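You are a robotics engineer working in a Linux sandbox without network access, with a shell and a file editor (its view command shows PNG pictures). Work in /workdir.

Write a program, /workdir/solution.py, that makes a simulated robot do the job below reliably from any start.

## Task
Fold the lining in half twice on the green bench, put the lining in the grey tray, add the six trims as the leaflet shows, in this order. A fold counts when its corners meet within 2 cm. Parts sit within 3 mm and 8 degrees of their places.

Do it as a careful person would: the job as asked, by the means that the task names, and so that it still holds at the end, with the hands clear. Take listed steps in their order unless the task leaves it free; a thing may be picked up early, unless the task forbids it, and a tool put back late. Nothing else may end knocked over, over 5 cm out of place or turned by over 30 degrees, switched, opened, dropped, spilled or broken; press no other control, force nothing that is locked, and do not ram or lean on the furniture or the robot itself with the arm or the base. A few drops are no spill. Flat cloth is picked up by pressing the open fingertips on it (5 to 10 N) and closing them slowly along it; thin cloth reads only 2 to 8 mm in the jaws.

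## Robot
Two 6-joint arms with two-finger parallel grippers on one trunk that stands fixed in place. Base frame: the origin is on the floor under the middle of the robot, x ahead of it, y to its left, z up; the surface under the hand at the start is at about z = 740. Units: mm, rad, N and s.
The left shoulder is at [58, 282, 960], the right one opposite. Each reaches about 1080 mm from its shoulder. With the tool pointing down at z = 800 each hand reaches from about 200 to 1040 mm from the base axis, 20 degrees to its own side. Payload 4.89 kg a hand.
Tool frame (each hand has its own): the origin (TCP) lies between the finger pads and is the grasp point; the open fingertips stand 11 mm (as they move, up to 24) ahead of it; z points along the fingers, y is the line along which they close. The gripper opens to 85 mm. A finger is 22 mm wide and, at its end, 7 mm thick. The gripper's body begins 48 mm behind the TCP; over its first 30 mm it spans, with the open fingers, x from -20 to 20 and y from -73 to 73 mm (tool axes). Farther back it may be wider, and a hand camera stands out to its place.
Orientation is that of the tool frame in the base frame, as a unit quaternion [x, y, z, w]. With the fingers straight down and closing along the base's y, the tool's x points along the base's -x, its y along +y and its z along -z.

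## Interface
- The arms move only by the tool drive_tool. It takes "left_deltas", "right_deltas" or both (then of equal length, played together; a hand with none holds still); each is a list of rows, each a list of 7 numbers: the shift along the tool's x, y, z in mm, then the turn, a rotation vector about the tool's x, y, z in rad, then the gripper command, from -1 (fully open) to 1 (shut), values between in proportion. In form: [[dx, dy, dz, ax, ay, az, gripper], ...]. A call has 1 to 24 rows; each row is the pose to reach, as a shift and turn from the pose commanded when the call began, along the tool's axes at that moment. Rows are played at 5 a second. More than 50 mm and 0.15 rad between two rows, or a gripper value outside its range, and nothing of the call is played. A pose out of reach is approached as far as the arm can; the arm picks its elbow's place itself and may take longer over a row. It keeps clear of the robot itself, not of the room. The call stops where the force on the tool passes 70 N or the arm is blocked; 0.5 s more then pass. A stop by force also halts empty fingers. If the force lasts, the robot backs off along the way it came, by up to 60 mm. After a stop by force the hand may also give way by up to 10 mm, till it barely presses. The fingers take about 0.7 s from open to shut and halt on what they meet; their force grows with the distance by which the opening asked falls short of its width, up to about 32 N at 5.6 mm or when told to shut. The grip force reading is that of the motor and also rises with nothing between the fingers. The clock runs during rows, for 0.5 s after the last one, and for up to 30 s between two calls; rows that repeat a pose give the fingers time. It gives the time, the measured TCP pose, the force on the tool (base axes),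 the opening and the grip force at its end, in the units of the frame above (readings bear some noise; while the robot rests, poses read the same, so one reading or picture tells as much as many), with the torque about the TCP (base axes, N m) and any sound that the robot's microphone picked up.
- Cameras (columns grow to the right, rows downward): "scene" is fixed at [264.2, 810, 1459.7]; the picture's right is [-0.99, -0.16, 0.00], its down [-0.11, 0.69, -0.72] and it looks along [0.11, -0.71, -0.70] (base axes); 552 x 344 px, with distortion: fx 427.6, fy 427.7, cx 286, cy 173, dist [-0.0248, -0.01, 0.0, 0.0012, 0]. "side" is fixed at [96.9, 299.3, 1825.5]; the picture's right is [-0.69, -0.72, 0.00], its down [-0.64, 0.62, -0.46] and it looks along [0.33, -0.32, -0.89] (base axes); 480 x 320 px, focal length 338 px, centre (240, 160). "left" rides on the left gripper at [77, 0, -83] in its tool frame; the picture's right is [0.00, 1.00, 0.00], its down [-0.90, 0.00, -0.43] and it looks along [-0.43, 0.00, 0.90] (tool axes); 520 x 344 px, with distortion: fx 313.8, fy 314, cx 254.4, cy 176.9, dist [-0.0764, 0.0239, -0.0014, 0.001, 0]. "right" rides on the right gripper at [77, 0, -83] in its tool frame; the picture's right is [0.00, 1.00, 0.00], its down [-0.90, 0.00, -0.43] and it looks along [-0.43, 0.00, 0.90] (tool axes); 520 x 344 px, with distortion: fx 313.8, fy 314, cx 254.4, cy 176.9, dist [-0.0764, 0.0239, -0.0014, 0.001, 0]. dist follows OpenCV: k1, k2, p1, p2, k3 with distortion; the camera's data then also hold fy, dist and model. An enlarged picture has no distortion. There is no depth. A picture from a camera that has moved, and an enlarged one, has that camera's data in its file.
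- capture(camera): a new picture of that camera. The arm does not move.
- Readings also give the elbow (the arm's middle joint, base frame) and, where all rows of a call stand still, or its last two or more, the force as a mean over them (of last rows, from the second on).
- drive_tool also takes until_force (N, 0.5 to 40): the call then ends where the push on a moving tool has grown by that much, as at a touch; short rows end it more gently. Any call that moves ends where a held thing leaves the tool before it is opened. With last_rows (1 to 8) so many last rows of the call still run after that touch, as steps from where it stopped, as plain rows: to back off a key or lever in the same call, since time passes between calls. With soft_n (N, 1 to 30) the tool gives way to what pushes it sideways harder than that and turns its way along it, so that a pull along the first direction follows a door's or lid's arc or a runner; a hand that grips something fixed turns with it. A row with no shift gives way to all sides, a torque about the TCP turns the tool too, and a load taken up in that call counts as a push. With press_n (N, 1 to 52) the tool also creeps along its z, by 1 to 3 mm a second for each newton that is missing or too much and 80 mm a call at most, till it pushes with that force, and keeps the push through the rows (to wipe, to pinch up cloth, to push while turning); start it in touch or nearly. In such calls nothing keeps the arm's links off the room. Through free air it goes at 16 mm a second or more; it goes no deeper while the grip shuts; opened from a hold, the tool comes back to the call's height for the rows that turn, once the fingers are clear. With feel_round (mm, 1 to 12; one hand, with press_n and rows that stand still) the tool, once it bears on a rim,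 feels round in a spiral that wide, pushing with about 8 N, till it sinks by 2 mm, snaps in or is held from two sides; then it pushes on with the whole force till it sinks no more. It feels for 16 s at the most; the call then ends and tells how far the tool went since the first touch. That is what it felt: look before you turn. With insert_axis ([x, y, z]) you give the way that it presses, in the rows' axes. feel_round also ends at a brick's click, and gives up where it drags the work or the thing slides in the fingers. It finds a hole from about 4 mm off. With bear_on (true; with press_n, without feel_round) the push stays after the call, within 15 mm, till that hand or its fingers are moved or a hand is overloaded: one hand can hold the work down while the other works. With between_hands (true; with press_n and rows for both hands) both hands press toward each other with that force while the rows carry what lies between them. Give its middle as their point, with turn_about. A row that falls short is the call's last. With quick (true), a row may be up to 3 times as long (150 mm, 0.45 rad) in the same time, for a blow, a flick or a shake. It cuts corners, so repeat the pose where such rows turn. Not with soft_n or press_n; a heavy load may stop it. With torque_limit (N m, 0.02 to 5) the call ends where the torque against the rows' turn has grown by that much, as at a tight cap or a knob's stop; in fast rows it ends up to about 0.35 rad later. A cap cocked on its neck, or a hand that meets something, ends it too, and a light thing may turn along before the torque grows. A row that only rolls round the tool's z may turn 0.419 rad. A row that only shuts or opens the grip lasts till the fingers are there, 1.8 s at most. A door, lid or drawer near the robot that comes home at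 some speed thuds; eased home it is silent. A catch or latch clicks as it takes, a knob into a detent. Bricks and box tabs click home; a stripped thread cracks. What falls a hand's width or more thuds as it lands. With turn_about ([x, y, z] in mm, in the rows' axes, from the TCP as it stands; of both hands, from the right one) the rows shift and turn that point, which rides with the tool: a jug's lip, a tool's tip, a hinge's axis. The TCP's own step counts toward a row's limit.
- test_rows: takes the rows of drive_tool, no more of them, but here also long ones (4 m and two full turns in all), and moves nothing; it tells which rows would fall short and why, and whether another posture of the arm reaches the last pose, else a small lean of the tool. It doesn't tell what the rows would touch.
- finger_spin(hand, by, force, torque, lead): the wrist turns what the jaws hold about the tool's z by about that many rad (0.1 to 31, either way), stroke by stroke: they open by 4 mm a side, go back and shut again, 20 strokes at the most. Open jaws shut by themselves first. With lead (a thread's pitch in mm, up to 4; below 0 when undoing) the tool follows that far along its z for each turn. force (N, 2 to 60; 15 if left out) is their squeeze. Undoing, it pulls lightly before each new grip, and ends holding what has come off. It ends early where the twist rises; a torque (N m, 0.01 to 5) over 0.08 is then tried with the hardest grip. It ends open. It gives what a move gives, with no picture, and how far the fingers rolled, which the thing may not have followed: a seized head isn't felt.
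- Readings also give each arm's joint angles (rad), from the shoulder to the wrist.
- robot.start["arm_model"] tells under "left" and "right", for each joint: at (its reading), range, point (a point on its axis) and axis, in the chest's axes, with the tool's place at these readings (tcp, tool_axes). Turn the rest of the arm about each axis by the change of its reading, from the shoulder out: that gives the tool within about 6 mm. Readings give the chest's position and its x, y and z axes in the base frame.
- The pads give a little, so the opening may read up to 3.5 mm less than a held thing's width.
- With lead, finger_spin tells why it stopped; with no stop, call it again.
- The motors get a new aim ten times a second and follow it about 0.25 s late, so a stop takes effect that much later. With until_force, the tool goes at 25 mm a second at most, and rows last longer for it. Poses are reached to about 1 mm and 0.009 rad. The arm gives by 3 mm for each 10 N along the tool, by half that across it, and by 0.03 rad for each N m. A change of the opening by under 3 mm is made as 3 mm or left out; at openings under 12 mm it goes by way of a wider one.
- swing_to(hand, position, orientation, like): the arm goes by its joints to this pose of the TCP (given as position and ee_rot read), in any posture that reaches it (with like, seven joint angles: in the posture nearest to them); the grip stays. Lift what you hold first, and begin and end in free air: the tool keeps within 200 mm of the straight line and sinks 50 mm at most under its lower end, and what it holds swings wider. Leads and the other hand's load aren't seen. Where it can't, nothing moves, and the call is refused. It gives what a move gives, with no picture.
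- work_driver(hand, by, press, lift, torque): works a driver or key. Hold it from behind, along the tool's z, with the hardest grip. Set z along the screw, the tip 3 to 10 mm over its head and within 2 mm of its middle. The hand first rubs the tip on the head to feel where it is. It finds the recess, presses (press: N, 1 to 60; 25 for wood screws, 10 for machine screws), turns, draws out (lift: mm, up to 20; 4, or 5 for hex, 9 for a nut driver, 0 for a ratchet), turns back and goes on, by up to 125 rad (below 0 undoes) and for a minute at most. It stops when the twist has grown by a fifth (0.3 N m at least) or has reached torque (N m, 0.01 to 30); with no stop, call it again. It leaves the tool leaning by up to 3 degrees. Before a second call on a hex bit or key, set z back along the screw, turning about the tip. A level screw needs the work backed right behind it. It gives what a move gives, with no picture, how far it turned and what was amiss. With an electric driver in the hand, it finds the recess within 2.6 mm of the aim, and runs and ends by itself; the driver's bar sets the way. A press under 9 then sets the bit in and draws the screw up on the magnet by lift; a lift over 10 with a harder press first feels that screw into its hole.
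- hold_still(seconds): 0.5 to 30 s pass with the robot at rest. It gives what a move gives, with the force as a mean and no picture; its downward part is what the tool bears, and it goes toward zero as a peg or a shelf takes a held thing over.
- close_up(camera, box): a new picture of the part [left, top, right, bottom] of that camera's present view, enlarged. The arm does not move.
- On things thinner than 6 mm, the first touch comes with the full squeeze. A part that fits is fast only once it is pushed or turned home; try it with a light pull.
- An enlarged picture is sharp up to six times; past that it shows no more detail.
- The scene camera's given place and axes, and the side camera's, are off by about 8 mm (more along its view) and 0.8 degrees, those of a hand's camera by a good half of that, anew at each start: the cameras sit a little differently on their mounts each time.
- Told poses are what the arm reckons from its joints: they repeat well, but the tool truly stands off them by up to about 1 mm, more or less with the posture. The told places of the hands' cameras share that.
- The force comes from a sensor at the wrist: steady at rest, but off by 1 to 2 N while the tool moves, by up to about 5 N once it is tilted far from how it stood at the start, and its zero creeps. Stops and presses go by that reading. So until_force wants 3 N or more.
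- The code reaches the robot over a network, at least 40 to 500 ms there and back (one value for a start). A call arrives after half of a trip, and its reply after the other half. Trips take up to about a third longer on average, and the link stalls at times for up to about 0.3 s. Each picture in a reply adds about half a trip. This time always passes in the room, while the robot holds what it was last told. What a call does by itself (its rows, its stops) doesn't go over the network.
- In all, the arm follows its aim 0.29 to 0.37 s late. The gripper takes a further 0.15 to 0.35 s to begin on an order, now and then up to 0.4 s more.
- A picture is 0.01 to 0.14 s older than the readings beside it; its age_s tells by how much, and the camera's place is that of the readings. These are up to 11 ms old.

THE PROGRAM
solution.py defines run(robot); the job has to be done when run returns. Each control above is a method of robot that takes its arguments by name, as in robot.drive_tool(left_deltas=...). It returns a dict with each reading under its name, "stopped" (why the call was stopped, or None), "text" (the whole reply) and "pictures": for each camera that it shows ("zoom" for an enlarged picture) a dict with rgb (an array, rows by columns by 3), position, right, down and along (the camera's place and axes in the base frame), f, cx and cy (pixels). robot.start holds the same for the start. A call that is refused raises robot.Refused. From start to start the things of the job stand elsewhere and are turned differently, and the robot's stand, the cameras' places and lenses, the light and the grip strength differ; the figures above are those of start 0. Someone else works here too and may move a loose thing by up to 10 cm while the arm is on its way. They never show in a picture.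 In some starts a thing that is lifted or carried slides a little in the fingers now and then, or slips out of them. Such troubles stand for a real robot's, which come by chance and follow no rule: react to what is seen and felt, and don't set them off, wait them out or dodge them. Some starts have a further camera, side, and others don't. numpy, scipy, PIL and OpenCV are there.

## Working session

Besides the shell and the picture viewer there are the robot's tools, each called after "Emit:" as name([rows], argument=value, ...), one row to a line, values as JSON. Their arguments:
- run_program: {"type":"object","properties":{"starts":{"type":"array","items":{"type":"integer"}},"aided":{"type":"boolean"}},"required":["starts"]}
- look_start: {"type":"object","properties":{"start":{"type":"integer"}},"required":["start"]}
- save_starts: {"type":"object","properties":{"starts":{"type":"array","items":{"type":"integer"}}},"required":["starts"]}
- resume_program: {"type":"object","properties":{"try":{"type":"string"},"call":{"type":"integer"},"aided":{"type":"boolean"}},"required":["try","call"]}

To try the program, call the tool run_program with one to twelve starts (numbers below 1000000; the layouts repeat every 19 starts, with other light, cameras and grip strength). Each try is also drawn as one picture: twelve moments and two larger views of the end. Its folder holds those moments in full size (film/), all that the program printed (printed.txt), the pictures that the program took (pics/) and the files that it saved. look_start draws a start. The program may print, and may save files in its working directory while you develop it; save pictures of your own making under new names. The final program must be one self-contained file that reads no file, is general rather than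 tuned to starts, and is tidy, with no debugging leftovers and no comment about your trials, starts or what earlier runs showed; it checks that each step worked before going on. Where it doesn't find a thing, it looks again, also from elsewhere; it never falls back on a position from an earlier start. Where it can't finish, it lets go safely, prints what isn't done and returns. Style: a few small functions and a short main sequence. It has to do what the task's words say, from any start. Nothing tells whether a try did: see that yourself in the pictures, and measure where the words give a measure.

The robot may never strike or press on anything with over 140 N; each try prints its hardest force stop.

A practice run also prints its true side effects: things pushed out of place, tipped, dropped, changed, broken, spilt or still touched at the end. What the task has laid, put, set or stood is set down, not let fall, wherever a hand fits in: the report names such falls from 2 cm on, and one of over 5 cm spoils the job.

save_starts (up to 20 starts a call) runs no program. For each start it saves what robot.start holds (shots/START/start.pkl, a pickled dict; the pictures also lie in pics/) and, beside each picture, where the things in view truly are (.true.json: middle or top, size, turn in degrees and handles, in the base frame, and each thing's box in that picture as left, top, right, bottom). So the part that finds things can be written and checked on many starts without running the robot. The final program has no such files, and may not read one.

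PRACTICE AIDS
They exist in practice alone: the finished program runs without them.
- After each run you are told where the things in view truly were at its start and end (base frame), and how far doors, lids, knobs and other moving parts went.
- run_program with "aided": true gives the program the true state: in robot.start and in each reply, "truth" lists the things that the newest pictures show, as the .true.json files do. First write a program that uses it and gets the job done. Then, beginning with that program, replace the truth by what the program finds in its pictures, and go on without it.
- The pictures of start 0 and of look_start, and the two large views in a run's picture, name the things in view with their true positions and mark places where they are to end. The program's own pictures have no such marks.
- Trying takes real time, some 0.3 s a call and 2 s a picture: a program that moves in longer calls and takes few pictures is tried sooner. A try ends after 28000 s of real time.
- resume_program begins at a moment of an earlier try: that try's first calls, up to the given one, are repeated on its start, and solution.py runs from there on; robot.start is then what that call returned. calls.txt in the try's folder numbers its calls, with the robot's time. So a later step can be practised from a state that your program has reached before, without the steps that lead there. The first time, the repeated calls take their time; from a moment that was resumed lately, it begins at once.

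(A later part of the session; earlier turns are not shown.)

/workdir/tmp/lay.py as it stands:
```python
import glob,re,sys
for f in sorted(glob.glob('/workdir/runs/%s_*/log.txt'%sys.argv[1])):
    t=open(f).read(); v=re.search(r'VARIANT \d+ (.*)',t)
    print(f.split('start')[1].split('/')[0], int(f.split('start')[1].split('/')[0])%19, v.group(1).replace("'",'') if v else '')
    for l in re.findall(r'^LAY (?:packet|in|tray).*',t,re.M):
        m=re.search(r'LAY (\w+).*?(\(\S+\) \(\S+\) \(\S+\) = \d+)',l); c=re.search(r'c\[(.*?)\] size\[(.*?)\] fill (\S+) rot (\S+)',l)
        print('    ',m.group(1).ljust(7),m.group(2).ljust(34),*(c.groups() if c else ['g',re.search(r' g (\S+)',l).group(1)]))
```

View /workdir/tmp/a.png

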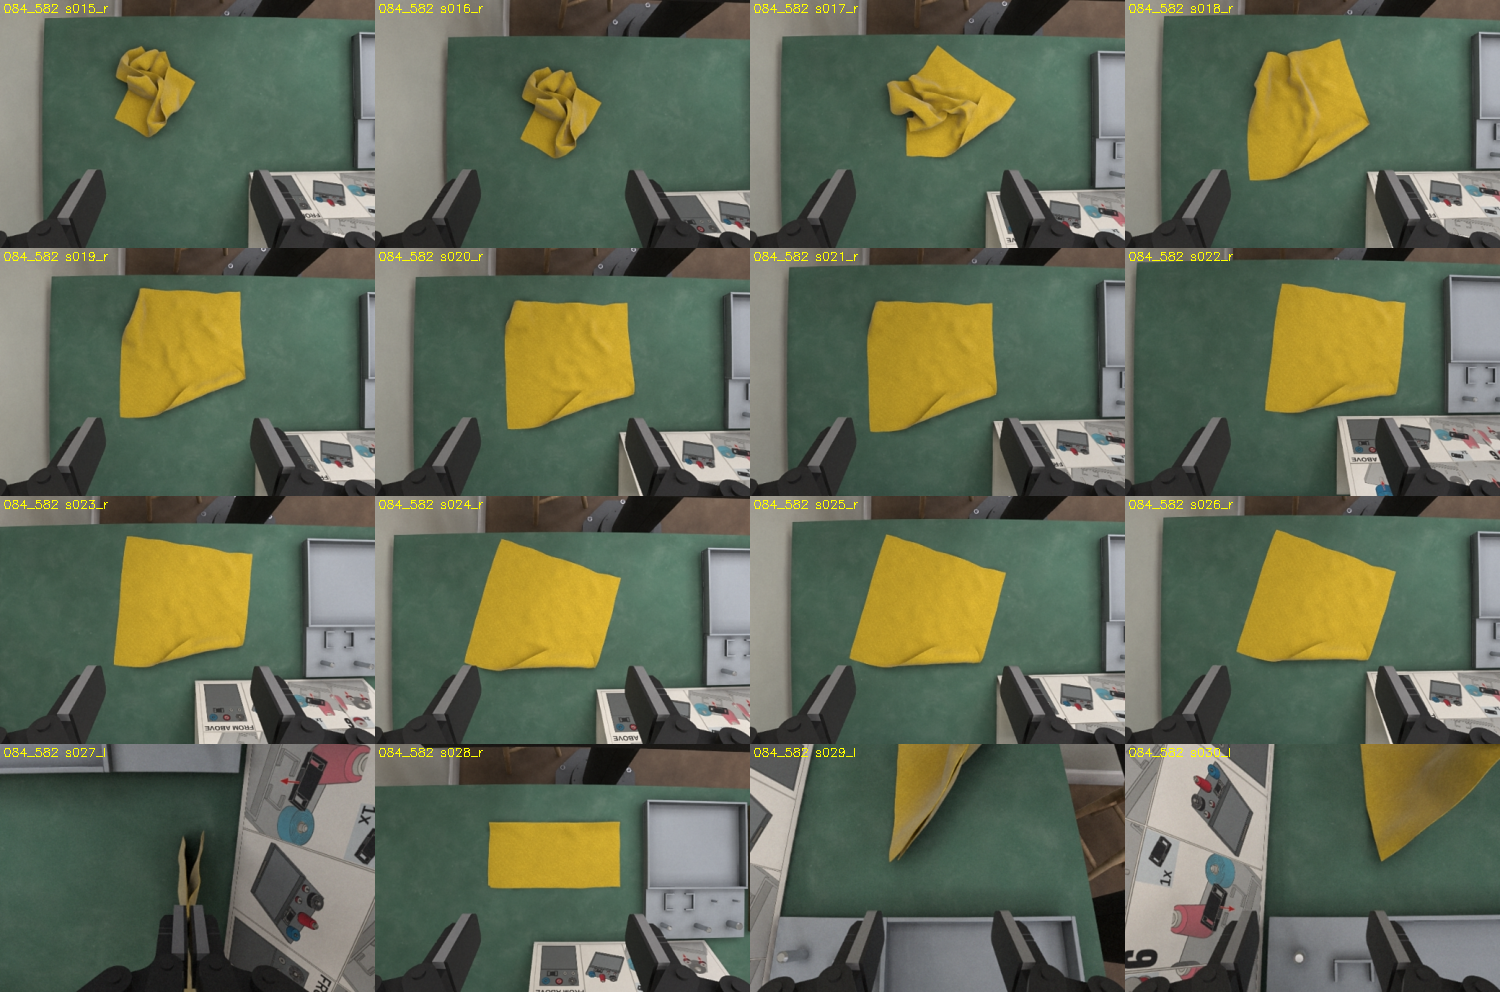

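Emit:
run_program(starts=[601,620,639,602,603,604,605,606,607,608,609,610], aided=true)

```text
start 601: the program ran to its end; ended at 893 s after 541 calls; force stops 1, the hardest at 70 N; side effects: none; picture: runs/087_start601/film.png
truly, at the start (base frame, mm): lining middle [437.0, -505.0, 757.0], its own corners [[404.0, -528.0, 741.0], [350.0, -473.0, 741.0], [394.0, -463.0, 773.0], [513.0, -596.0, 741.0]], 28% lying open; green bench top [670.0, 75.0, 740.0], turned 90.0 degrees; grey tray top [410.0, 120.0, 746.0], turned -90.0 degrees; small webbing roll middle [490.0, 392.0, 761.0], turned 176.0 degrees; small thread cone middle [588.0, 473.0, 759.0], turned -164.0 degrees; zip tape roll middle [501.0, 302.0, 764.0], turned 120.0 degrees; wound bobbin middle [412.0, 380.0, 755.0], turned -90.0 degrees; wound bobbin middle [409.0, 332.0, 755.0], turned 83.0 degrees; strap buckle middle [327.0, 366.0, 759.0], turned 7.0 degrees; tray leaflet middle [740.0, -60.0, 873.0], turned -90.0 degrees; trims board middle [465.0, 340.0, 747.0], turned -90.0 degrees; grey tray middle [470.0, 120.0, 774.0], turned -90.0 degrees
truly, at the end (base frame, mm): lining middle [412.0, 97.0, 749.0], its own corners [[476.0, 1.0, 747.0], [480.0, 33.0, 749.0], [472.0, 16.0, 749.0], [480.0, 15.0, 748.0]], 27% lying open; green bench top [670.0, 75.0, 740.0], turned 90.0 degrees; grey tray top [409.0, 120.0, 746.0], turned -90.0 degrees; small webbing roll middle [599.0, 204.0, 770.0], turned 156.0 degrees; small thread cone middle [601.0, 120.0, 797.0], turned 14.0 degrees; zip tape roll middle [598.0, 35.0, 773.0], turned 83.0 degrees; wound bobbin middle [542.0, 215.0, 764.0], turned -92.0 degrees; wound bobbin middle [542.0, 160.0, 764.0], turned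 63.0 degrees; strap buckle middle [544.0, 74.0, 764.0], turned 90.0 degrees; grey tray middle [469.0, 120.0, 774.0], turned -90.0 degrees; tray leaflet middle [740.0, -60.0, 873.0], turned -90.0 degrees; trims board middle [465.0, 339.0, 747.0], turned -90.0 degrees

start 620: the program ran to its end; ended at 837 s after 528 calls; force stops 1, the hardest at 70 N; side effects: none; picture: runs/087_start620/film.png
truly, at the start (base frame, mm): lining middle [437.0, -505.0, 757.0], its own corners [[404.0, -528.0, 741.0], [350.0, -473.0, 741.0], [394.0, -463.0, 773.0], [513.0, -596.0, 741.0]], 28% lying open; green bench top [670.0, 75.0, 740.0], turned 90.0 degrees; grey tray top [410.0, 120.0, 746.0], turned -90.0 degrees; small webbing roll middle [490.0, 392.0, 761.0], turned 176.0 degrees; small thread cone middle [588.0, 473.0, 759.0], turned -164.0 degrees; zip tape roll middle [501.0, 302.0, 764.0], turned 120.0 degrees; wound bobbin middle [412.0, 380.0, 755.0], turned -90.0 degrees; wound bobbin middle [409.0, 332.0, 755.0], turned 84.0 degrees; strap buckle middle [327.0, 366.0, 759.0], turned 7.0 degrees; tray leaflet middle [740.0, -60.0, 873.0], turned -90.0 degrees; grey tray middle [470.0, 120.0, 774.0], turned -90.0 degrees; roll of pouch cloth middle [904.0, -450.0, 782.0], turned -180.0 degrees; trims board middle [465.0, 340.0, 747.0], turned -90.0 degrees; roll of pouch cloth middle [1019.0, -460.0, 790.0], turned -180.0 degrees
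truly, at the end (base frame, mm): lining middle [414.0, 139.0, 750.0], its own corners [[497.0, 65.0, 747.0], [492.0, 75.0, 750.0], [487.0, 69.0, 749.0], [496.0, 75.0, 748.0]], 25% lying open; green bench top [670.0, 75.0, 740.0], turned 90.0 degrees; grey tray top [406.0, 123.0, 746.0], turned -90.0 degrees; small webbing roll middle [595.0, 209.0, 770.0], turned 153.0 degrees; small thread cone middle [599.0, 124.0, 797.0], turned -1.0 degrees; zip tape roll middle [597.0, 39.0, 773.0], turned 75.0 degrees; wound bobbin middle [539.0, 219.0, 764.0], turned -107.0 degrees; wound bobbin middle [540.0, 164.0, 764.0], turned 28.0 degrees; strap buckle middle [542.0, 79.0, 764.0], turned -89.0 degrees; grey tray middle [466.0, 123.0, 774.0], turned -90.0 degrees; tray leaflet middle [740.0, -60.0, 873.0], turned -90.0 degrees; trims board middle [465.0, 340.0, 747.0], turned -90.0 degrees

start 639: the program ran to its end; ended at 981 s after 613 calls; force stops 0; side effects: none; picture: runs/087_start639/film.png
truly, at the start (base frame, mm): lining middle [437.0, -505.0, 757.0], its own corners [[404.0, -528.0, 741.0], [350.0, -473.0, 741.0], [394.0, -463.0, 773.0], [513.0, -596.0, 741.0]], 28% lying open; green bench top [670.0, 75.0, 740.0], turned 90.0 degrees; grey tray top [410.0, 120.0, 746.0], turned -90.0 degrees; small webbing roll middle [490.0, 392.0, 761.0], turned 176.0 degrees; small thread cone middle [588.0, 473.0, 759.0], turned -164.0 degrees; zip tape roll middle [501.0, 302.0, 764.0], turned 120.0 degrees; wound bobbin middle [412.0, 380.0, 755.0], turned -90.0 degrees; wound bobbin middle [409.0, 332.0, 755.0], turned 83.0 degrees; strap buckle middle [327.0, 366.0, 759.0], turned 7.0 degrees; grey tray middle [470.0, 120.0, 774.0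], turned -90.0 degrees; tray leaflet middle [740.0, -60.0, 873.0], turned -90.0 degrees; trims board middle [465.0, 340.0, 747.0], turned -90.0 degrees
truly, at the end (base frame, mm): lining middle [425.0, 117.0, 749.0], its own corners [[504.0, 50.0, 747.0], [503.0, 46.0, 747.0], [505.0, 51.0, 749.0], [498.0, 50.0, 748.0]], 26% lying open; green bench top [670.0, 75.0, 740.0], turned 90.0 degrees; grey tray top [414.0, 119.0, 746.0], turned -91.0 degrees; small webbing roll middle [605.0, 202.0, 770.0], turned 146.0 degrees; small thread cone middle [607.0, 117.0, 797.0], turned 8.0 degrees; zip tape roll middle [603.0, 32.0, 773.0], turned 78.0 degrees; wound bobbin middle [549.0, 157.0, 764.0], turned -144.0 degrees; wound bobbin middle [549.0, 212.0, 764.0], turned 81.0 degrees; strap buckle middle [549.0, 73.0, 764.0], turned 90.0 degrees; grey tray middle [474.0, 119.0, 774.0], turned -91.0 degrees; tray leaflet middle [740.0, -60.0, 873.0], turned -90.0 degrees; trims board middle [465.0, 340.0, 747.0], turned -90.0 degrees

start 602: the program ran to its end; ended at 881 s after 512 calls; force stops 0; side effects: none; picture: runs/087_start602/film.png
truly, at the start (base frame, mm): lining middle [448.0, -456.0, 754.0], its own corners [[422.0, -498.0, 741.0], [353.0, -455.0, 741.0], [413.0, -302.0, 741.0], [549.0, -519.0, 741.0]], 37% lying open; green bench top [620.0, 125.0, 740.0], turned 90.0 degrees; grey tray top [360.0, 170.0, 746.0], turned -90.0 degrees; small webbing roll middle [539.0, 377.0, 761.0], turned 18.0 degrees; small thread cone middle [550.0, 485.0, 784.0], turned 137.0 degrees; zip tape roll middle [397.0, 363.0, 764.0], turned 83.0 degrees; wound bobbin middle [425.0, 426.0, 755.0], turned 8.0 degrees; wound bobbin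 middle [328.0, 362.0, 755.0], turned -126.0 degrees; strap buckle middle [265.0, 361.0, 755.0], turned -177.0 degrees; tray leaflet middle [690.0, -10.0, 873.0], turned -90.0 degrees; grey tray middle [420.0, 170.0, 774.0], turned -90.0 degrees; trims board middle [414.0, 404.0, 747.0], turned -94.0 degrees; roll of pouch cloth middle [854.0, -400.0, 782.0], turned -180.0 degrees
truly, at the end (base frame, mm): lining middle [362.0, 177.0, 749.0], its own corners [[437.0, 105.0, 747.0], [437.0, 102.0, 747.0], [439.0, 106.0, 749.0], [429.0, 102.0, 749.0]], 25% lying open; green bench top [620.0, 125.0, 740.0], turned 90.0 degrees; grey tray top [357.0, 171.0, 746.0], turned -90.0 degrees; small webbing roll middle [546.0, 257.0, 770.0], turned 9.0 degrees; small thread cone middle [549.0, 172.0, 797.0], turned 45.0 degrees; zip tape roll middle [547.0, 87.0, 773.0], turned 29.0 degrees; wound bobbin middle [491.0, 212.0, 764.0], turned -19.0 degrees; wound bobbin middle [491.0, 267.0, 764.0], turned -165.0 degrees; strap buckle middle [492.0, 127.0, 764.0], turned 90.0 degrees; grey tray middle [417.0, 171.0, 774.0], turned -90.0 degrees; tray leaflet middle [690.0, -10.0, 873.0], turned -90.0 degrees; trims board middle [414.0, 404.0, 747.0], turned -94.0 degrees

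start 603: the program ran to its end; ended at 878 s after 505 calls; force stops 4, the hardest at 70 N; side effects: none; picture: runs/087_start603/film.png
truly, at the start (base frame, mm): lining middle [443.0, -378.0, 754.0], its own corners [[403.0, -411.0, 740.0], [352.0, -354.0, 741.0], [453.0, -216.0, 741.0], [525.0, -474.0, 741.0]], 38% lying open; green bench top [620.0, 125.0, 740.0], turned 90.0 degrees; grey tray top [360.0, 170.0, 746.0], turned -90.0 degrees; small webbing roll middle [523.0, 372.0, 761.0], turned 145.0 degrees; small thread cone middle [513.0, 456.0, 788.0], turned -179.0 degrees; zip tape roll middle [428.0, 389.0, 764.0], turned -166.0 degrees; wound bobbin middle [362.0, 430.0, 755.0], turned -90.0 degrees; wound bobbin middle [359.0, 326.0, 755.0], turned -111.0 degrees; strap buckle middle [305.0, 436.0, 758.0], turned -111.0 degrees; tray leaflet middle [690.0, -10.0, 873.0], turned -90.0 degrees; grey tray middle [420.0, 170.0, 774.0], turned -90.0 degrees; trims board middle [415.0, 390.0, 747.0], turned -90.0 degrees
truly, at the end (base frame, mm): lining middle [363.0, 175.0, 749.0], its own corners [[431.0, 94.0, 749.0], [430.0, 94.0, 748.0], [426.0, 89.0, 748.0], [422.0, 91.0, 747.0]], 26% lying open; green bench top [620.0, 125.0, 740.0], turned 90.0 degrees; grey tray top [361.0, 172.0, 746.0], turned -91.0 degrees; small webbing roll middle [552.0, 254.0, 770.0], turned 97.0 degrees; small thread cone middle [554.0, 169.0, 797.0], turned 147.0 degrees; zip tape roll middle [549.0, 84.0, 773.0], turned 131.0 degrees; wound bobbin middle [497.0, 265.0, 764.0], turned -108.0 degrees; wound bobbin middle [496.0, 209.0, 764.0], turned 168.0 degrees; strap buckle middle [495.0, 124.0, 764.0], turned 89.0 degrees; grey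 tray middle [421.0, 171.0, 774.0], turned -91.0 degrees; tray leaflet middle [690.0, -10.0, 873.0], turned -90.0 degrees; trims board middle [415.0, 390.0, 747.0], turned -90.0 degrees

start 604: the program ran to its end; ended at 997 s after 480 calls; force stops 0; side effects: none; picture: runs/087_start604/film.png
truly, at the start (base frame, mm): lining middle [479.0, -492.0, 757.0], its own corners [[443.0, -518.0, 741.0], [434.0, -497.0, 758.0], [440.0, -371.0, 741.0], [587.0, -550.0, 741.0]], 31% lying open; green bench top [670.0, 75.0, 740.0], turned 90.0 degrees; grey tray top [410.0, 120.0, 746.0], turned -90.0 degrees; small webbing roll middle [611.0, 299.0, 761.0], turned -123.0 degrees; small thread cone middle [539.0, 429.0, 784.0], turned -84.0 degrees; zip tape roll middle [480.0, 305.0, 764.0], turned -90.0 degrees; wound bobbin middle [370.0, 293.0, 755.0], turned 114.0 degrees; wound bobbin middle [411.0, 358.0, 755.0], turned -111.0 degrees; strap buckle middle [332.0, 344.0, 760.0], turned -177.0 degrees; tray leaflet middle [740.0, -60.0, 873.0], turned -90.0 degrees; grey tray middle [470.0, 120.0, 774.0], turned -90.0 degrees; trims board middle [465.0, 340.0, 747.0], turned -90.0 degrees
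truly, at the end (base frame, mm): lining middle [418.0, 133.0, 750.0], its own corners [[495.0, 71.0, 747.0], [495.0, 66.0, 747.0], [492.0, 58.0, 749.0], [486.0, 52.0, 747.0]], 26% lying open; green bench top [670.0, 75.0, 740.0], turned 90.0 degrees; grey tray top [409.0, 128.0, 746.0], turned -91.0 degrees; small webbing roll middle [601.0, 209.0, 770.0], turned -136.0 degrees; small thread cone middle [602.0, 125.0, 797.0], turned 176.0 degrees; zip tape roll middle [598.0, 40.0, 773.0], turned -132.0 degrees; wound bobbin middle [544.0, 165.0, 764.0], turned 134.0 degrees; wound bobbin middle [545.0, 220.0, 764.0], turned -118.0 degrees; strap buckle middle [544.0, 80.0, 764.0], turned 89.0 degrees; grey tray middle [469.0, 127.0, 774.0], turned -91.0 degrees; tray leaflet middle [740.0, -60.0, 873.0], turned -90.0 degrees; trims board middle [466.0, 346.0, 747.0], turned -92.0 degrees

start 605: the program ran to its end; ended at 793 s after 508 calls; force stops 0; side effects: none; picture: runs/087_start605/film.png
truly, at the start (base frame, mm): lining middle [484.0, -421.0, 756.0], its own corners [[457.0, -459.0, 741.0], [389.0, -440.0, 767.0], [439.0, -271.0, 741.0], [591.0, -467.0, 741.0]], 36% lying open; green bench top [670.0, 75.0, 740.0], turned 90.0 degrees; grey tray top [410.0, 120.0, 746.0], turned -90.0 degrees; small webbing roll middle [593.0, 299.0, 761.0], turned -92.0 degrees; small thread cone middle [627.0, 428.0, 783.0], turned 105.0 degrees; zip tape roll middle [484.0, 303.0, 764.0], turned -92.0 degrees; wound bobbin middle [418.0, 380.0, 755.0], turned -92.0 degrees; wound bobbin middle [431.0, 329.0, 755.0], turned -75.0 degrees; strap buckle middle [324.0, 328.0, 757.0], turned -50.0 degrees; tray leaflet middle [740.0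, -60.0, 873.0], turned -90.0 degrees; grey tray middle [470.0, 120.0, 774.0], turned -90.0 degrees; trims board middle [470.0, 338.0, 747.0], turned -92.0 degrees; roll of pouch cloth middle [904.0, -450.0, 782.0], turned -180.0 degrees
truly, at the end (base frame, mm): lining middle [412.0, 126.0, 749.0], its own corners [[476.0, 43.0, 748.0], [477.0, 40.0, 747.0], [474.0, 44.0, 750.0], [471.0, 44.0, 749.0]], 26% lying open; green bench top [670.0, 75.0, 740.0], turned 90.0 degrees; grey tray top [409.0, 120.0, 746.0], turned -90.0 degrees; small webbing roll middle [599.0, 204.0, 770.0], turned -101.0 degrees; small thread cone middle [601.0, 119.0, 797.0], turned 4.0 degrees; zip tape roll middle [598.0, 35.0, 773.0], turned -141.0 degrees; wound bobbin middle [543.0, 159.0, 764.0], turned -118.0 degrees; wound bobbin middle [542.0, 215.0, 764.0], turned -112.0 degrees; strap buckle middle [543.0, 74.0, 764.0], turned -90.0 degrees; grey tray middle [469.0, 120.0, 774.0], turned -90.0 degrees; tray leaflet middle [740.0, -60.0, 873.0], turned -90.0 degrees; trims board middle [470.0, 338.0, 747.0], turned -92.0 degrees

start 606: the program ran to its end; ended at 806 s after 510 calls; force stops 0; side effects: none; picture: runs/087_start606/film.png
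truly, at the start (base frame, mm): lining middle [485.0, -382.0, 756.0], its own corners [[445.0, -404.0, 741.0], [434.0, -382.0, 754.0], [452.0, -308.0, 743.0], [557.0, -458.0, 741.0]], 26% lying open; green bench top [620.0, 125.0, 740.0], turned 90.0 degrees; grey tray top [360.0, 170.0, 746.0], turned -90.0 degrees; small webbing roll middle [542.0, 358.0, 761.0], turned -89.0 degrees; small thread cone middle [447.0, 481.0, 784.0], turned -148.0 degrees; zip tape roll middle [425.0, 341.0, 764.0], turned -79.0 degrees; wound bobbin middle [363.0, 428.0, 755.0], turned -89.0 degrees; wound bobbin middle [364.0, 363.0, 755.0], turned -89.0 degrees; strap buckle middle [275.0, 368.0, 758.0], turned 126.0 degrees; tray leaflet middle [692.0, -66.0, 873.0], turned -90.0 degrees; roll of pouch cloth middle [854.0, -400.0, 782.0], turned -180.0 degrees; trims board middle [417.0, 390.0, 747.0], turned -89.0 degrees; grey tray middle [420.0, 170.0, 774.0], turned -90.0 degrees; roll of pouch cloth middle [969.0, -410.0, 790.0], turned -180.0 degrees
truly, at the end (base frame, mm): lining middle [366.0, 177.0, 750.0], its own corners [[443.0, 110.0, 749.0], [438.0, 104.0, 749.0], [442.0, 102.0, 748.0], [440.0, 104.0, 747.0]], 24% lying open; green bench top [620.0, 125.0, 740.0], turned 90.0 degrees; grey tray top [359.0, 170.0, 746.0], turned -90.0 degrees; small webbing roll middle [549.0, 256.0, 770.0], turned -97.0 degrees; small thread cone middle [553.0, 171.0, 797.0], turned 113.0 degrees; zip tape roll middle [549.0, 86.0, 773.0], turned -175.0 degrees; wound bobbin middle [493.0, 211.0, 764.0], turned -125.0 degrees; wound bobbin middle [493.0, 266.0, 764.0], turned -107.0 degrees; strap buckle middle [495.0, 125.0, 764.0], turned 90.0 degrees; grey tray middle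 [419.0, 171.0, 774.0], turned -90.0 degrees; trims board middle [417.0, 390.0, 747.0], turned -89.0 degrees; tray leaflet middle [692.0, -66.0, 873.0], turned -90.0 degrees

start 607: the program ran to its end; ended at 1013 s after 554 calls; force stops 1, the hardest at 70 N; side effects: none; picture: runs/087_start607/film.png
truly, at the start (base frame, mm): lining middle [455.0, -415.0, 754.0], its own corners [[419.0, -426.0, 741.0], [384.0, -369.0, 742.0], [472.0, -260.0, 741.0], [524.0, -518.0, 741.0]], 36% lying open; green bench top [670.0, 75.0, 740.0], turned 90.0 degrees; grey tray top [410.0, 120.0, 746.0], turned -90.0 degrees; small webbing roll middle [580.0, 369.0, 761.0], turned -60.0 degrees; small thread cone middle [481.0, 385.0, 788.0], turned 36.0 degrees; zip tape roll middle [480.0, 293.0, 764.0], turned -135.0 degrees; wound bobbin middle [412.0, 380.0, 755.0], turned -90.0 degrees; wound bobbin middle [382.0, 281.0, 755.0], turned -16.0 degrees; strap buckle middle [348.0, 382.0, 758.0], turned 25.0 degrees; grey tray middle [470.0, 120.0, 774.0], turned -90.0 degrees; trims board middle [465.0, 340.0, 747.0], turned -90.0 degrees; tray leaflet middle [740.0, -60.0, 873.0], turned -90.0 degrees; roll of pouch cloth middle [904.0, -450.0, 782.0], turned -180.0 degrees
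truly, at the end (base frame, mm): lining middle [417.0, 125.0, 751.0], its own corners [[501.0, 59.0, 749.0], [490.0, 52.0, 749.0], [491.0, 51.0, 748.0], [486.0, 52.0, 747.0]], 25% lying open; green bench top [670.0, 75.0, 740.0], turned 90.0 degrees; grey tray top [410.0, 120.0, 746.0], turned -90.0 degrees; small webbing roll middle [599.0, 205.0, 770.0], turned -89.0 degrees; small thread cone middle [603.0, 120.0, 797.0], turned -73.0 degrees; zip tape roll middle [600.0, 35.0, 773.0], turned -175.0 degrees; wound bobbin middle [544.0, 215.0, 764.0], turned -137.0 degrees; wound bobbin middle [544.0, 160.0, 764.0], turned -86.0 degrees; strap buckle middle [545.0, 75.0, 764.0], turned -91.0 degrees; grey tray middle [470.0, 120.0, 774.0], turned -90.0 degrees; tray leaflet middle [740.0, -60.0, 873.0], turned -90.0 degrees; trims board middle [467.0, 337.0, 747.0], turned -89.0 degrees

start 608: the program ran to its end; ended at 769 s after 492 calls; force stops 0; side effects: none; picture: runs/087_start608/film.png
truly, at the start (base frame, mm): lining middle [407.0, -355.0, 753.0], its own corners [[380.0, -401.0, 741.0], [317.0, -346.0, 741.0], [361.0, -203.0, 741.0], [522.0, -417.0, 741.0]], 38% lying open; green bench top [620.0, 125.0, 740.0], turned 90.0 degrees; grey tray top [360.0, 170.0, 746.0], turned -90.0 degrees; small webbing roll middle [540.0, 433.0, 761.0], turned -9.0 degrees; small thread cone middle [466.0, 446.0, 788.0], turned -84.0 degrees; zip tape roll middle [418.0, 368.0, 764.0], turned -84.0 degrees; wound bobbin middle [406.0, 421.0, 755.0], turned 35.0 degrees; wound bobbin middle [357.0, 361.0, 755.0], turned -50.0 degrees; strap buckle middle [247.0, 392.0, 755.0], turned 75.0 degrees; tray leaflet middle [690.0, -10.0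, 873.0], turned -90.0 degrees; trims board middle [400.0, 401.0, 747.0], turned -84.0 degrees; grey tray middle [420.0, 170.0, 774.0], turned -90.0 degrees
truly, at the end (base frame, mm): lining middle [368.0, 176.0, 749.0], its own corners [[448.0, 108.0, 748.0], [448.0, 106.0, 747.0], [447.0, 109.0, 749.0], [441.0, 108.0, 749.0]], 26% lying open; green bench top [620.0, 125.0, 740.0], turned 90.0 degrees; grey tray top [360.0, 170.0, 746.0], turned -90.0 degrees; small webbing roll middle [550.0, 256.0, 770.0], turned -40.0 degrees; small thread cone middle [553.0, 170.0, 797.0], turned -122.0 degrees; zip tape roll middle [550.0, 85.0, 773.0], turned -95.0 degrees; wound bobbin middle [494.0, 210.0, 764.0], turned -1.0 degrees; wound bobbin middle [494.0, 265.0, 764.0], turned -60.0 degrees; strap buckle middle [495.0, 125.0, 764.0], turned 90.0 degrees; grey tray middle [420.0, 170.0, 774.0], turned -90.0 degrees; tray leaflet middle [690.0, -10.0, 873.0], turned -90.0 degrees; trims board middle [399.0, 401.0, 747.0], turned -84.0 degrees

start 609: the program ran to its end; ended at 990 s after 551 calls; force stops 0; side effects: none; picture: runs/087_start609/film.png
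truly, at the start (base frame, mm): lining middle [535.0, -412.0, 753.0], its own corners [[492.0, -449.0, 741.0], [447.0, -378.0, 741.0], [543.0, -260.0, 741.0], [618.0, -510.0, 741.0]], 39% lying open; green bench top [670.0, 75.0, 740.0], turned 90.0 degrees; grey tray top [410.0, 120.0, 746.0], turned -90.0 degrees; small webbing roll middle [586.0, 300.0, 761.0], turned -94.0 degrees; small thread cone middle [585.0, 474.0, 759.0], turned 177.0 degrees; zip tape roll middle [476.0, 308.0, 764.0], turned -94.0 degrees; wound bobbin middle [457.0, 366.0, 755.0], turned 154.0 degrees; wound bobbin middle [401.0, 367.0, 755.0], turned 131.0 degrees; strap buckle middle [313.0, 346.0, 757.0], turned -23.0 degrees; grey tray middle [470.0, 120.0, 774.0], turned -90.0 degrees; tray leaflet middle [740.0, -60.0, 873.0], turned -90.0 degrees; trims board middle [464.0, 344.0, 747.0], turned -94.0 degrees
truly, at the end (base frame, mm): lining middle [413.0, 114.0, 750.0], its own corners [[490.0, 48.0, 749.0], [489.0, 43.0, 749.0], [491.0, 41.0, 747.0], [486.0, 41.0, 747.0]], 25% lying open; green bench top [670.0, 75.0, 740.0], turned 90.0 degrees; grey tray top [410.0, 121.0, 746.0], turned -91.0 degrees; small webbing roll middle [601.0, 202.0, 770.0], turned -109.0 degrees; small thread cone middle [603.0, 117.0, 797.0], turned 104.0 degrees; zip tape roll middle [598.0, 33.0, 773.0], turned -117.0 degrees; wound bobbin middle [545.0, 159.0, 764.0], turned 133.0 degrees; wound bobbin middle [546.0, 214.0, 764.0], turned 90.0 degrees; strap buckle middle [444.0, 579.0, 746.0], turned -90.0 degrees; grey tray middle [470.0, 120.0, 774.0], turned -91.0 degrees; tray leaflet middle [740.0, -60.0, 873.0], turned -90.0 degrees; trims board middle [464.0, 344.0, 747.0], turned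 -94.0 degrees

start 610: the program ran to its end; ended at 954 s after 551 calls; force stops 1, the hardest at 70 N; side effects: none; picture: runs/087_start610/film.png
truly, at the start (base frame, mm): lining middle [426.0, -448.0, 758.0], its own corners [[394.0, -480.0, 741.0], [342.0, -437.0, 755.0], [368.0, -394.0, 745.0], [524.0, -515.0, 741.0]], 27% lying open; green bench top [620.0, 125.0, 740.0], turned 90.0 degrees; grey tray top [360.0, 170.0, 746.0], turned -90.0 degrees; small webbing roll middle [582.0, 346.0, 760.0], turned -114.0 degrees; small thread cone middle [529.0, 421.0, 788.0], turned 93.0 degrees; zip tape roll middle [418.0, 372.0, 764.0], turned -18.0 degrees; wound bobbin middle [312.0, 428.0, 755.0], turned -132.0 degrees; wound bobbin middle [407.0, 433.0, 755.0], turned 87.0 degrees; strap buckle middle [295.0, 350.0, 759.0], turned 19.0 degrees; trims board middle [415.0, 390.0, 747.0], turned -90.0 degrees; grey tray middle [420.0, 170.0, 774.0], turned -90.0 degrees; tray leaflet middle [690.0, -10.0, 873.0], turned -90.0 degrees; roll of pouch cloth middle [854.0, -400.0, 782.0], turned -180.0 degrees
truly, at the end (base frame, mm): lining middle [363.0, 169.0, 749.0], its own corners [[432.0, 87.0, 747.0], [428.0, 85.0, 747.0], [431.0, 89.0, 749.0], [426.0, 90.0, 748.0]], 26% lying open; green bench top [620.0, 125.0, 740.0], turned 90.0 degrees; grey tray top [358.0, 169.0, 746.0], turned -90.0 degrees; small webbing roll middle [548.0, 252.0, 770.0], turned -135.0 degrees; small thread cone middle [551.0, 167.0, 797.0], turned 57.0 degrees; zip tape roll middle [547.0, 82.0, 773.0], turned -71.0 degrees; wound bobbin middle [493.0, 263.0, 764.0], turned 173.0 degrees; wound bobbin middle [492.0, 208.0, 764.0], turned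 54.0 degrees; strap buckle middle [492.0, 124.0, 764.0], turned -90.0 degrees; grey tray middle [418.0, 169.0, 774.0], turned -90.0 degrees; tray leaflet middle [690.0, -10.0, 873.0], turned -90.0 degrees; trims board middle [415.0, 390.0, 747.0], turned -90.0 degrees
```

```bash
cd /workdir; python3 tmp/lay.py 087; grep -i failed runs/087_*/log.txt | head -40; wc -l dev/p*.py; cat dev/mk
```

```text
601 12 
     packet  (4,10) (-10,-11) (-1,7) = 24        432.3 -142.3 166.1 166.9 0.943 3
     in      (2,18) (-5,18) (-1,39) = 39        g 10.2
     tray    (3,17) (-4,17) (0,38) = 38         411.5 120.8 157.9 171.4 0.965 2
     tray1   (3,17) (-4,17) (1,36) = 36         411.5 117.9 158.  171.4 0.967 2
     tray2   (3,16) (-4,16) (2,36) = 36         412.6 114.7 158.  171.6 0.964 1
     tray3   (2,15) (-5,15) (1,33) = 33         410.6  93.6 157.7 170.5 0.969 -6
602 13 
     packet  (-1,-5) (-9,-3) (-3,-3) = 9         397.5 -132.  165.2 161.7 0.965 13
     in      (0,3) (-8,0) (6,14) = 19           g 4.5
     tray    (0,3) (-8,2) (7,14) = 19           359.6 192.3 162.7 156.2 0.962 4
     tray1   (0,3) (-8,0) (3,5) = 11            360.6 192.4 160.2 159.  0.972 7
     tray2   (0,2) (-8,0) (2,3) = 10            361.3 179.3 161. 157. 0.977 0
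603 14 
     packet  (3,-5) (3,2) (6,2) = 8              409.  -133.5 162.5 163.2 0.975 7
     in      (5,0) (8,5) (11,17) = 20           g 4.0
     tray    (4,-1) (7,5) (11,14) = 17          359.8 188.3 164.3 157.2 0.902 -5
     tray1   (5,-1) (8,4) (9,6) = 11            358.9 190.1 162. 157. 0.957 -3
     tray2   (4,-1) (7,4) (7,5) = 9             359.3 176.2 161.7 156.3 0.964 -7
604 15 
     packet  (1,0) (-12,-16) (-8,-19) = 20       394.5 -145.8 168.9 160.4 0.967 10
     in      (0,5) (-10,-15) (-2,-8) = 22       g 5.9
     tray    (0,5) (-9,-15) (-1,-8) = 21        417.8 129.2 164.4 161.  0.891 2
     tray1   (1,5) (-9,-15) (-2,-9) = 22        417.3 123.6 164.6 161.3 0.953 2
605 16 
     packet  (-1,-1) (-8,-1) (-2,-1) = 8         392.  -128.7 164.8 161.3 0.974 12
     in      (-2,3) (-7,4) (-2,9) = 9           g 6.4
     tray    (-1,4) (-6,3) (-2,7) = 7           410.2 139.1 161.9 155.3 0.932 -5
     tray1   (-2,3) (-7,3) (-3,5) = 7           411.1 140.  162.4 156.1 0.961 -4
     tray2   (-1,3) (-7,3) (-4,3) = 7           411.3 128.3 162.2 155.8 0.967 -9
606 17 
     packet  (1,-5) (-2,-1) (3,1) = 6            407.8 -132.3 161.7 162.9 0.984 8
     in      (2,-2) (-2,0) (4,16) = 18          g 4.4
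     tray    (3,-2) (-1,0) (7,12) = 14          363.5 185.5 161.7 156.7 0.894 2
     tray1   (3,-2) (-1,0) (5,8) = 10           363.8 188.5 159.9 157.8 0.928 6
     tray2   (2,-2) (-1,0) (3,6) = 8            364.8 189.1 159.8 157.5 0.935 5
     tray3   (3,-2) (-1,-1) (4,5) = 7           364.4 178.2 159.1 157.  0.942 0
607 18 
     packet  (5,-6) (1,-2) (7,-1) = 7            405.7 -127.7 162.2 163.  0.982 6
     in      (6,1) (4,4) (20,29) = 35           g 3.5
     tray    (5,0) (4,3) (24,23) = 32           416.  132.3 175.3 163.  0.832 6
     tray1   (5,-1) (3,1) (17,14) = 21          417.3 137.2 169.9 158.6 0.892 5
     tray2   (5,-1) (3,1) (15,8) = 17           417.7 138.5 168.4 158.1 0.904 7
     tray3   (5,-1) (4,0) (15,7) = 16           416.5 125.3 167.2 157.1 0.916 1
608 0 
     packet  (1,2) (-9,4) (-4,0) = 10            394.4 -128.9 164.4 161.1 0.980 16
     in      (0,2) (-7,3) (1,4) = 8             g 5.3
     tray    (0,3) (-7,4) (1,5) = 8             361.8 181.3 160.  154.6 0.933 0
     tray1   (0,2) (-7,2) (-1,3) = 7            361.8 180.4 162.1 156.7 0.952 2
     tray2   (-1,2) (-8,2) (-1,4) = 8           362.6 178.9 162.1 156.9 0.955 3
     tray3   (-1,2) (-8,3) (-2,3) = 8           364.7 178.1 162.2 157.2 0.955 4
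609 1 
     packet  (5,-3) (5,7) (6,7) = 10             413.1 -135.  162.9 159.6 0.979 4
     in      (6,1) (6,8) (11,22) = 24           g 9.2
     tray    (6,1) (6,8) (11,22) = 24           410.8 132.6 164. 159. 0.948 0
     tray1   (5,0) (4,5) (10,15) = 18           411.3 134.4 164.2 159.  0.941 4
     tray2   (5,0) (3,3) (7,11) = 12            411.2 133.5 162.  157.4 0.957 4
     tray3   (5,0) (4,2) (5,8) = 9              411.  114.8 159.5 156.9 0.969 2
610 2 
     packet  (5,-9) (-2,-7) (6,-7) = 10          397.6 -132.2 161.9 163.4 0.975 13
     in      (4,3) (-2,6) (7,8) = 10            g 11.9
     tray    (4,3) (-2,5) (6,8) = 10            360.6 184.1 161.  154.9 0.971 -1
     tray1   (4,2) (-2,5) (5,6) = 7             360.7 185.  161. 156. 0.982 0
     tray2   (3,3) (-3,5) (3,5) = 6             361.5 182.7 160.9 156.  0.981 0
     tray3   (4,2) (-1,5) (4,4) = 6             362.  171.5 161.1 156.2 0.979 -5
620 12 
     packet  (2,6) (-9,-7) (3,9) = 19            406.9 -145.8 165.1 162.5 0.950 14
     in      (3,20) (-6,17) (3,35) = 35         g 4.0
     tray    (3,19) (-6,16) (3,33) = 33         416.2 132.2 161.4 165.1 0.893 1
     tray1   (0,15) (-9,10) (-4,17) = 17        416.  132.2 160.8 157.9 0.944 1
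     tray2   (-1,9) (-10,4) (-5,10) = 11        416.4 135.5 161.4 156.4 0.950 3
     tray3   (0,10) (-10,5) (-4,10) = 11        417.1 136.3 161.7 156.1 0.950 4
639 12 
     packet  (1,0) (-6,0) (1,0) = 7              397.7 -128.7 162.8 161.3 0.982 13
     in      (2,6) (-3,5) (6,8) = 10            g 4.8
     tray    (2,5) (-3,5) (6,8) = 10            417.8 129.  159.2 152.8 0.911 4
     tray1   (1,5) (-5,4) (3,6) = 8             416.4 125.2 158.4 155.7 0.965 4
     tray2   (1,5) (-4,4) (3,5) = 7             417.8 121.8 158.9 155.1 0.967 5
     tray3   (1,4) (-4,3) (2,4) = 6             418.5 120.3 159.3 154.7 0.967 5
runs/087_start601/log.txt:slide FAILED a hand met something
runs/087_start601/log.txt:  [392 s100 t680] failed the bobbin has been moved
runs/087_start603/log.txt:slide FAILED a hand met something
runs/087_start603/log.txt:slide FAILED a hand met something
runs/087_start603/log.txt:slide FAILED a hand met something
runs/087_start603/log.txt:slide FAILED a hand met something
runs/087_start605/log.txt:  [319 s77 t546] failed the zip tape roll has been moved
runs/087_start607/log.txt:  [315 s77 t618] failed the zip tape roll has been moved
runs/087_start607/log.txt:  [460 s120 t853] failed a hand met something
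runs/087_start607/log.txt:  [482 s127 t888] failed the fingers could not get round the buckle
runs/087_start609/log.txt:  [305 s77 t562] failed the thread cone has been moved
runs/087_start610/log.txt:slide FAILED a hand met something
runs/087_start610/log.txt:  [479 s121 t843] failed the buckle has been moved
runs/087_start620/log.txt:slide FAILED a hand met something
runs/087_start639/log.txt:  [440 s113 t701] failed the bobbin has been moved
  351 dev/p1_core.py
  117 dev/p2_clothsee.py
   99 dev/p3_survey.py
  175 dev/p4_spread.py
  182 dev/p5_fold.py
  171 dev/p6_trimsee.py
  300 dev/p7_trims.py
   57 dev/p8_main.py
 1452 total
#!/bin/bash
cd /workdir; f=""; for n in "$@"; do f="$f dev/$n.py"; rm -f tmp/count_$n; done; cat dev/p[0-9]_*.py dev/dbg.py $f > solution.py; python3 -m py_compile solution.py; date
python3 /workdir/dev/check.py
```

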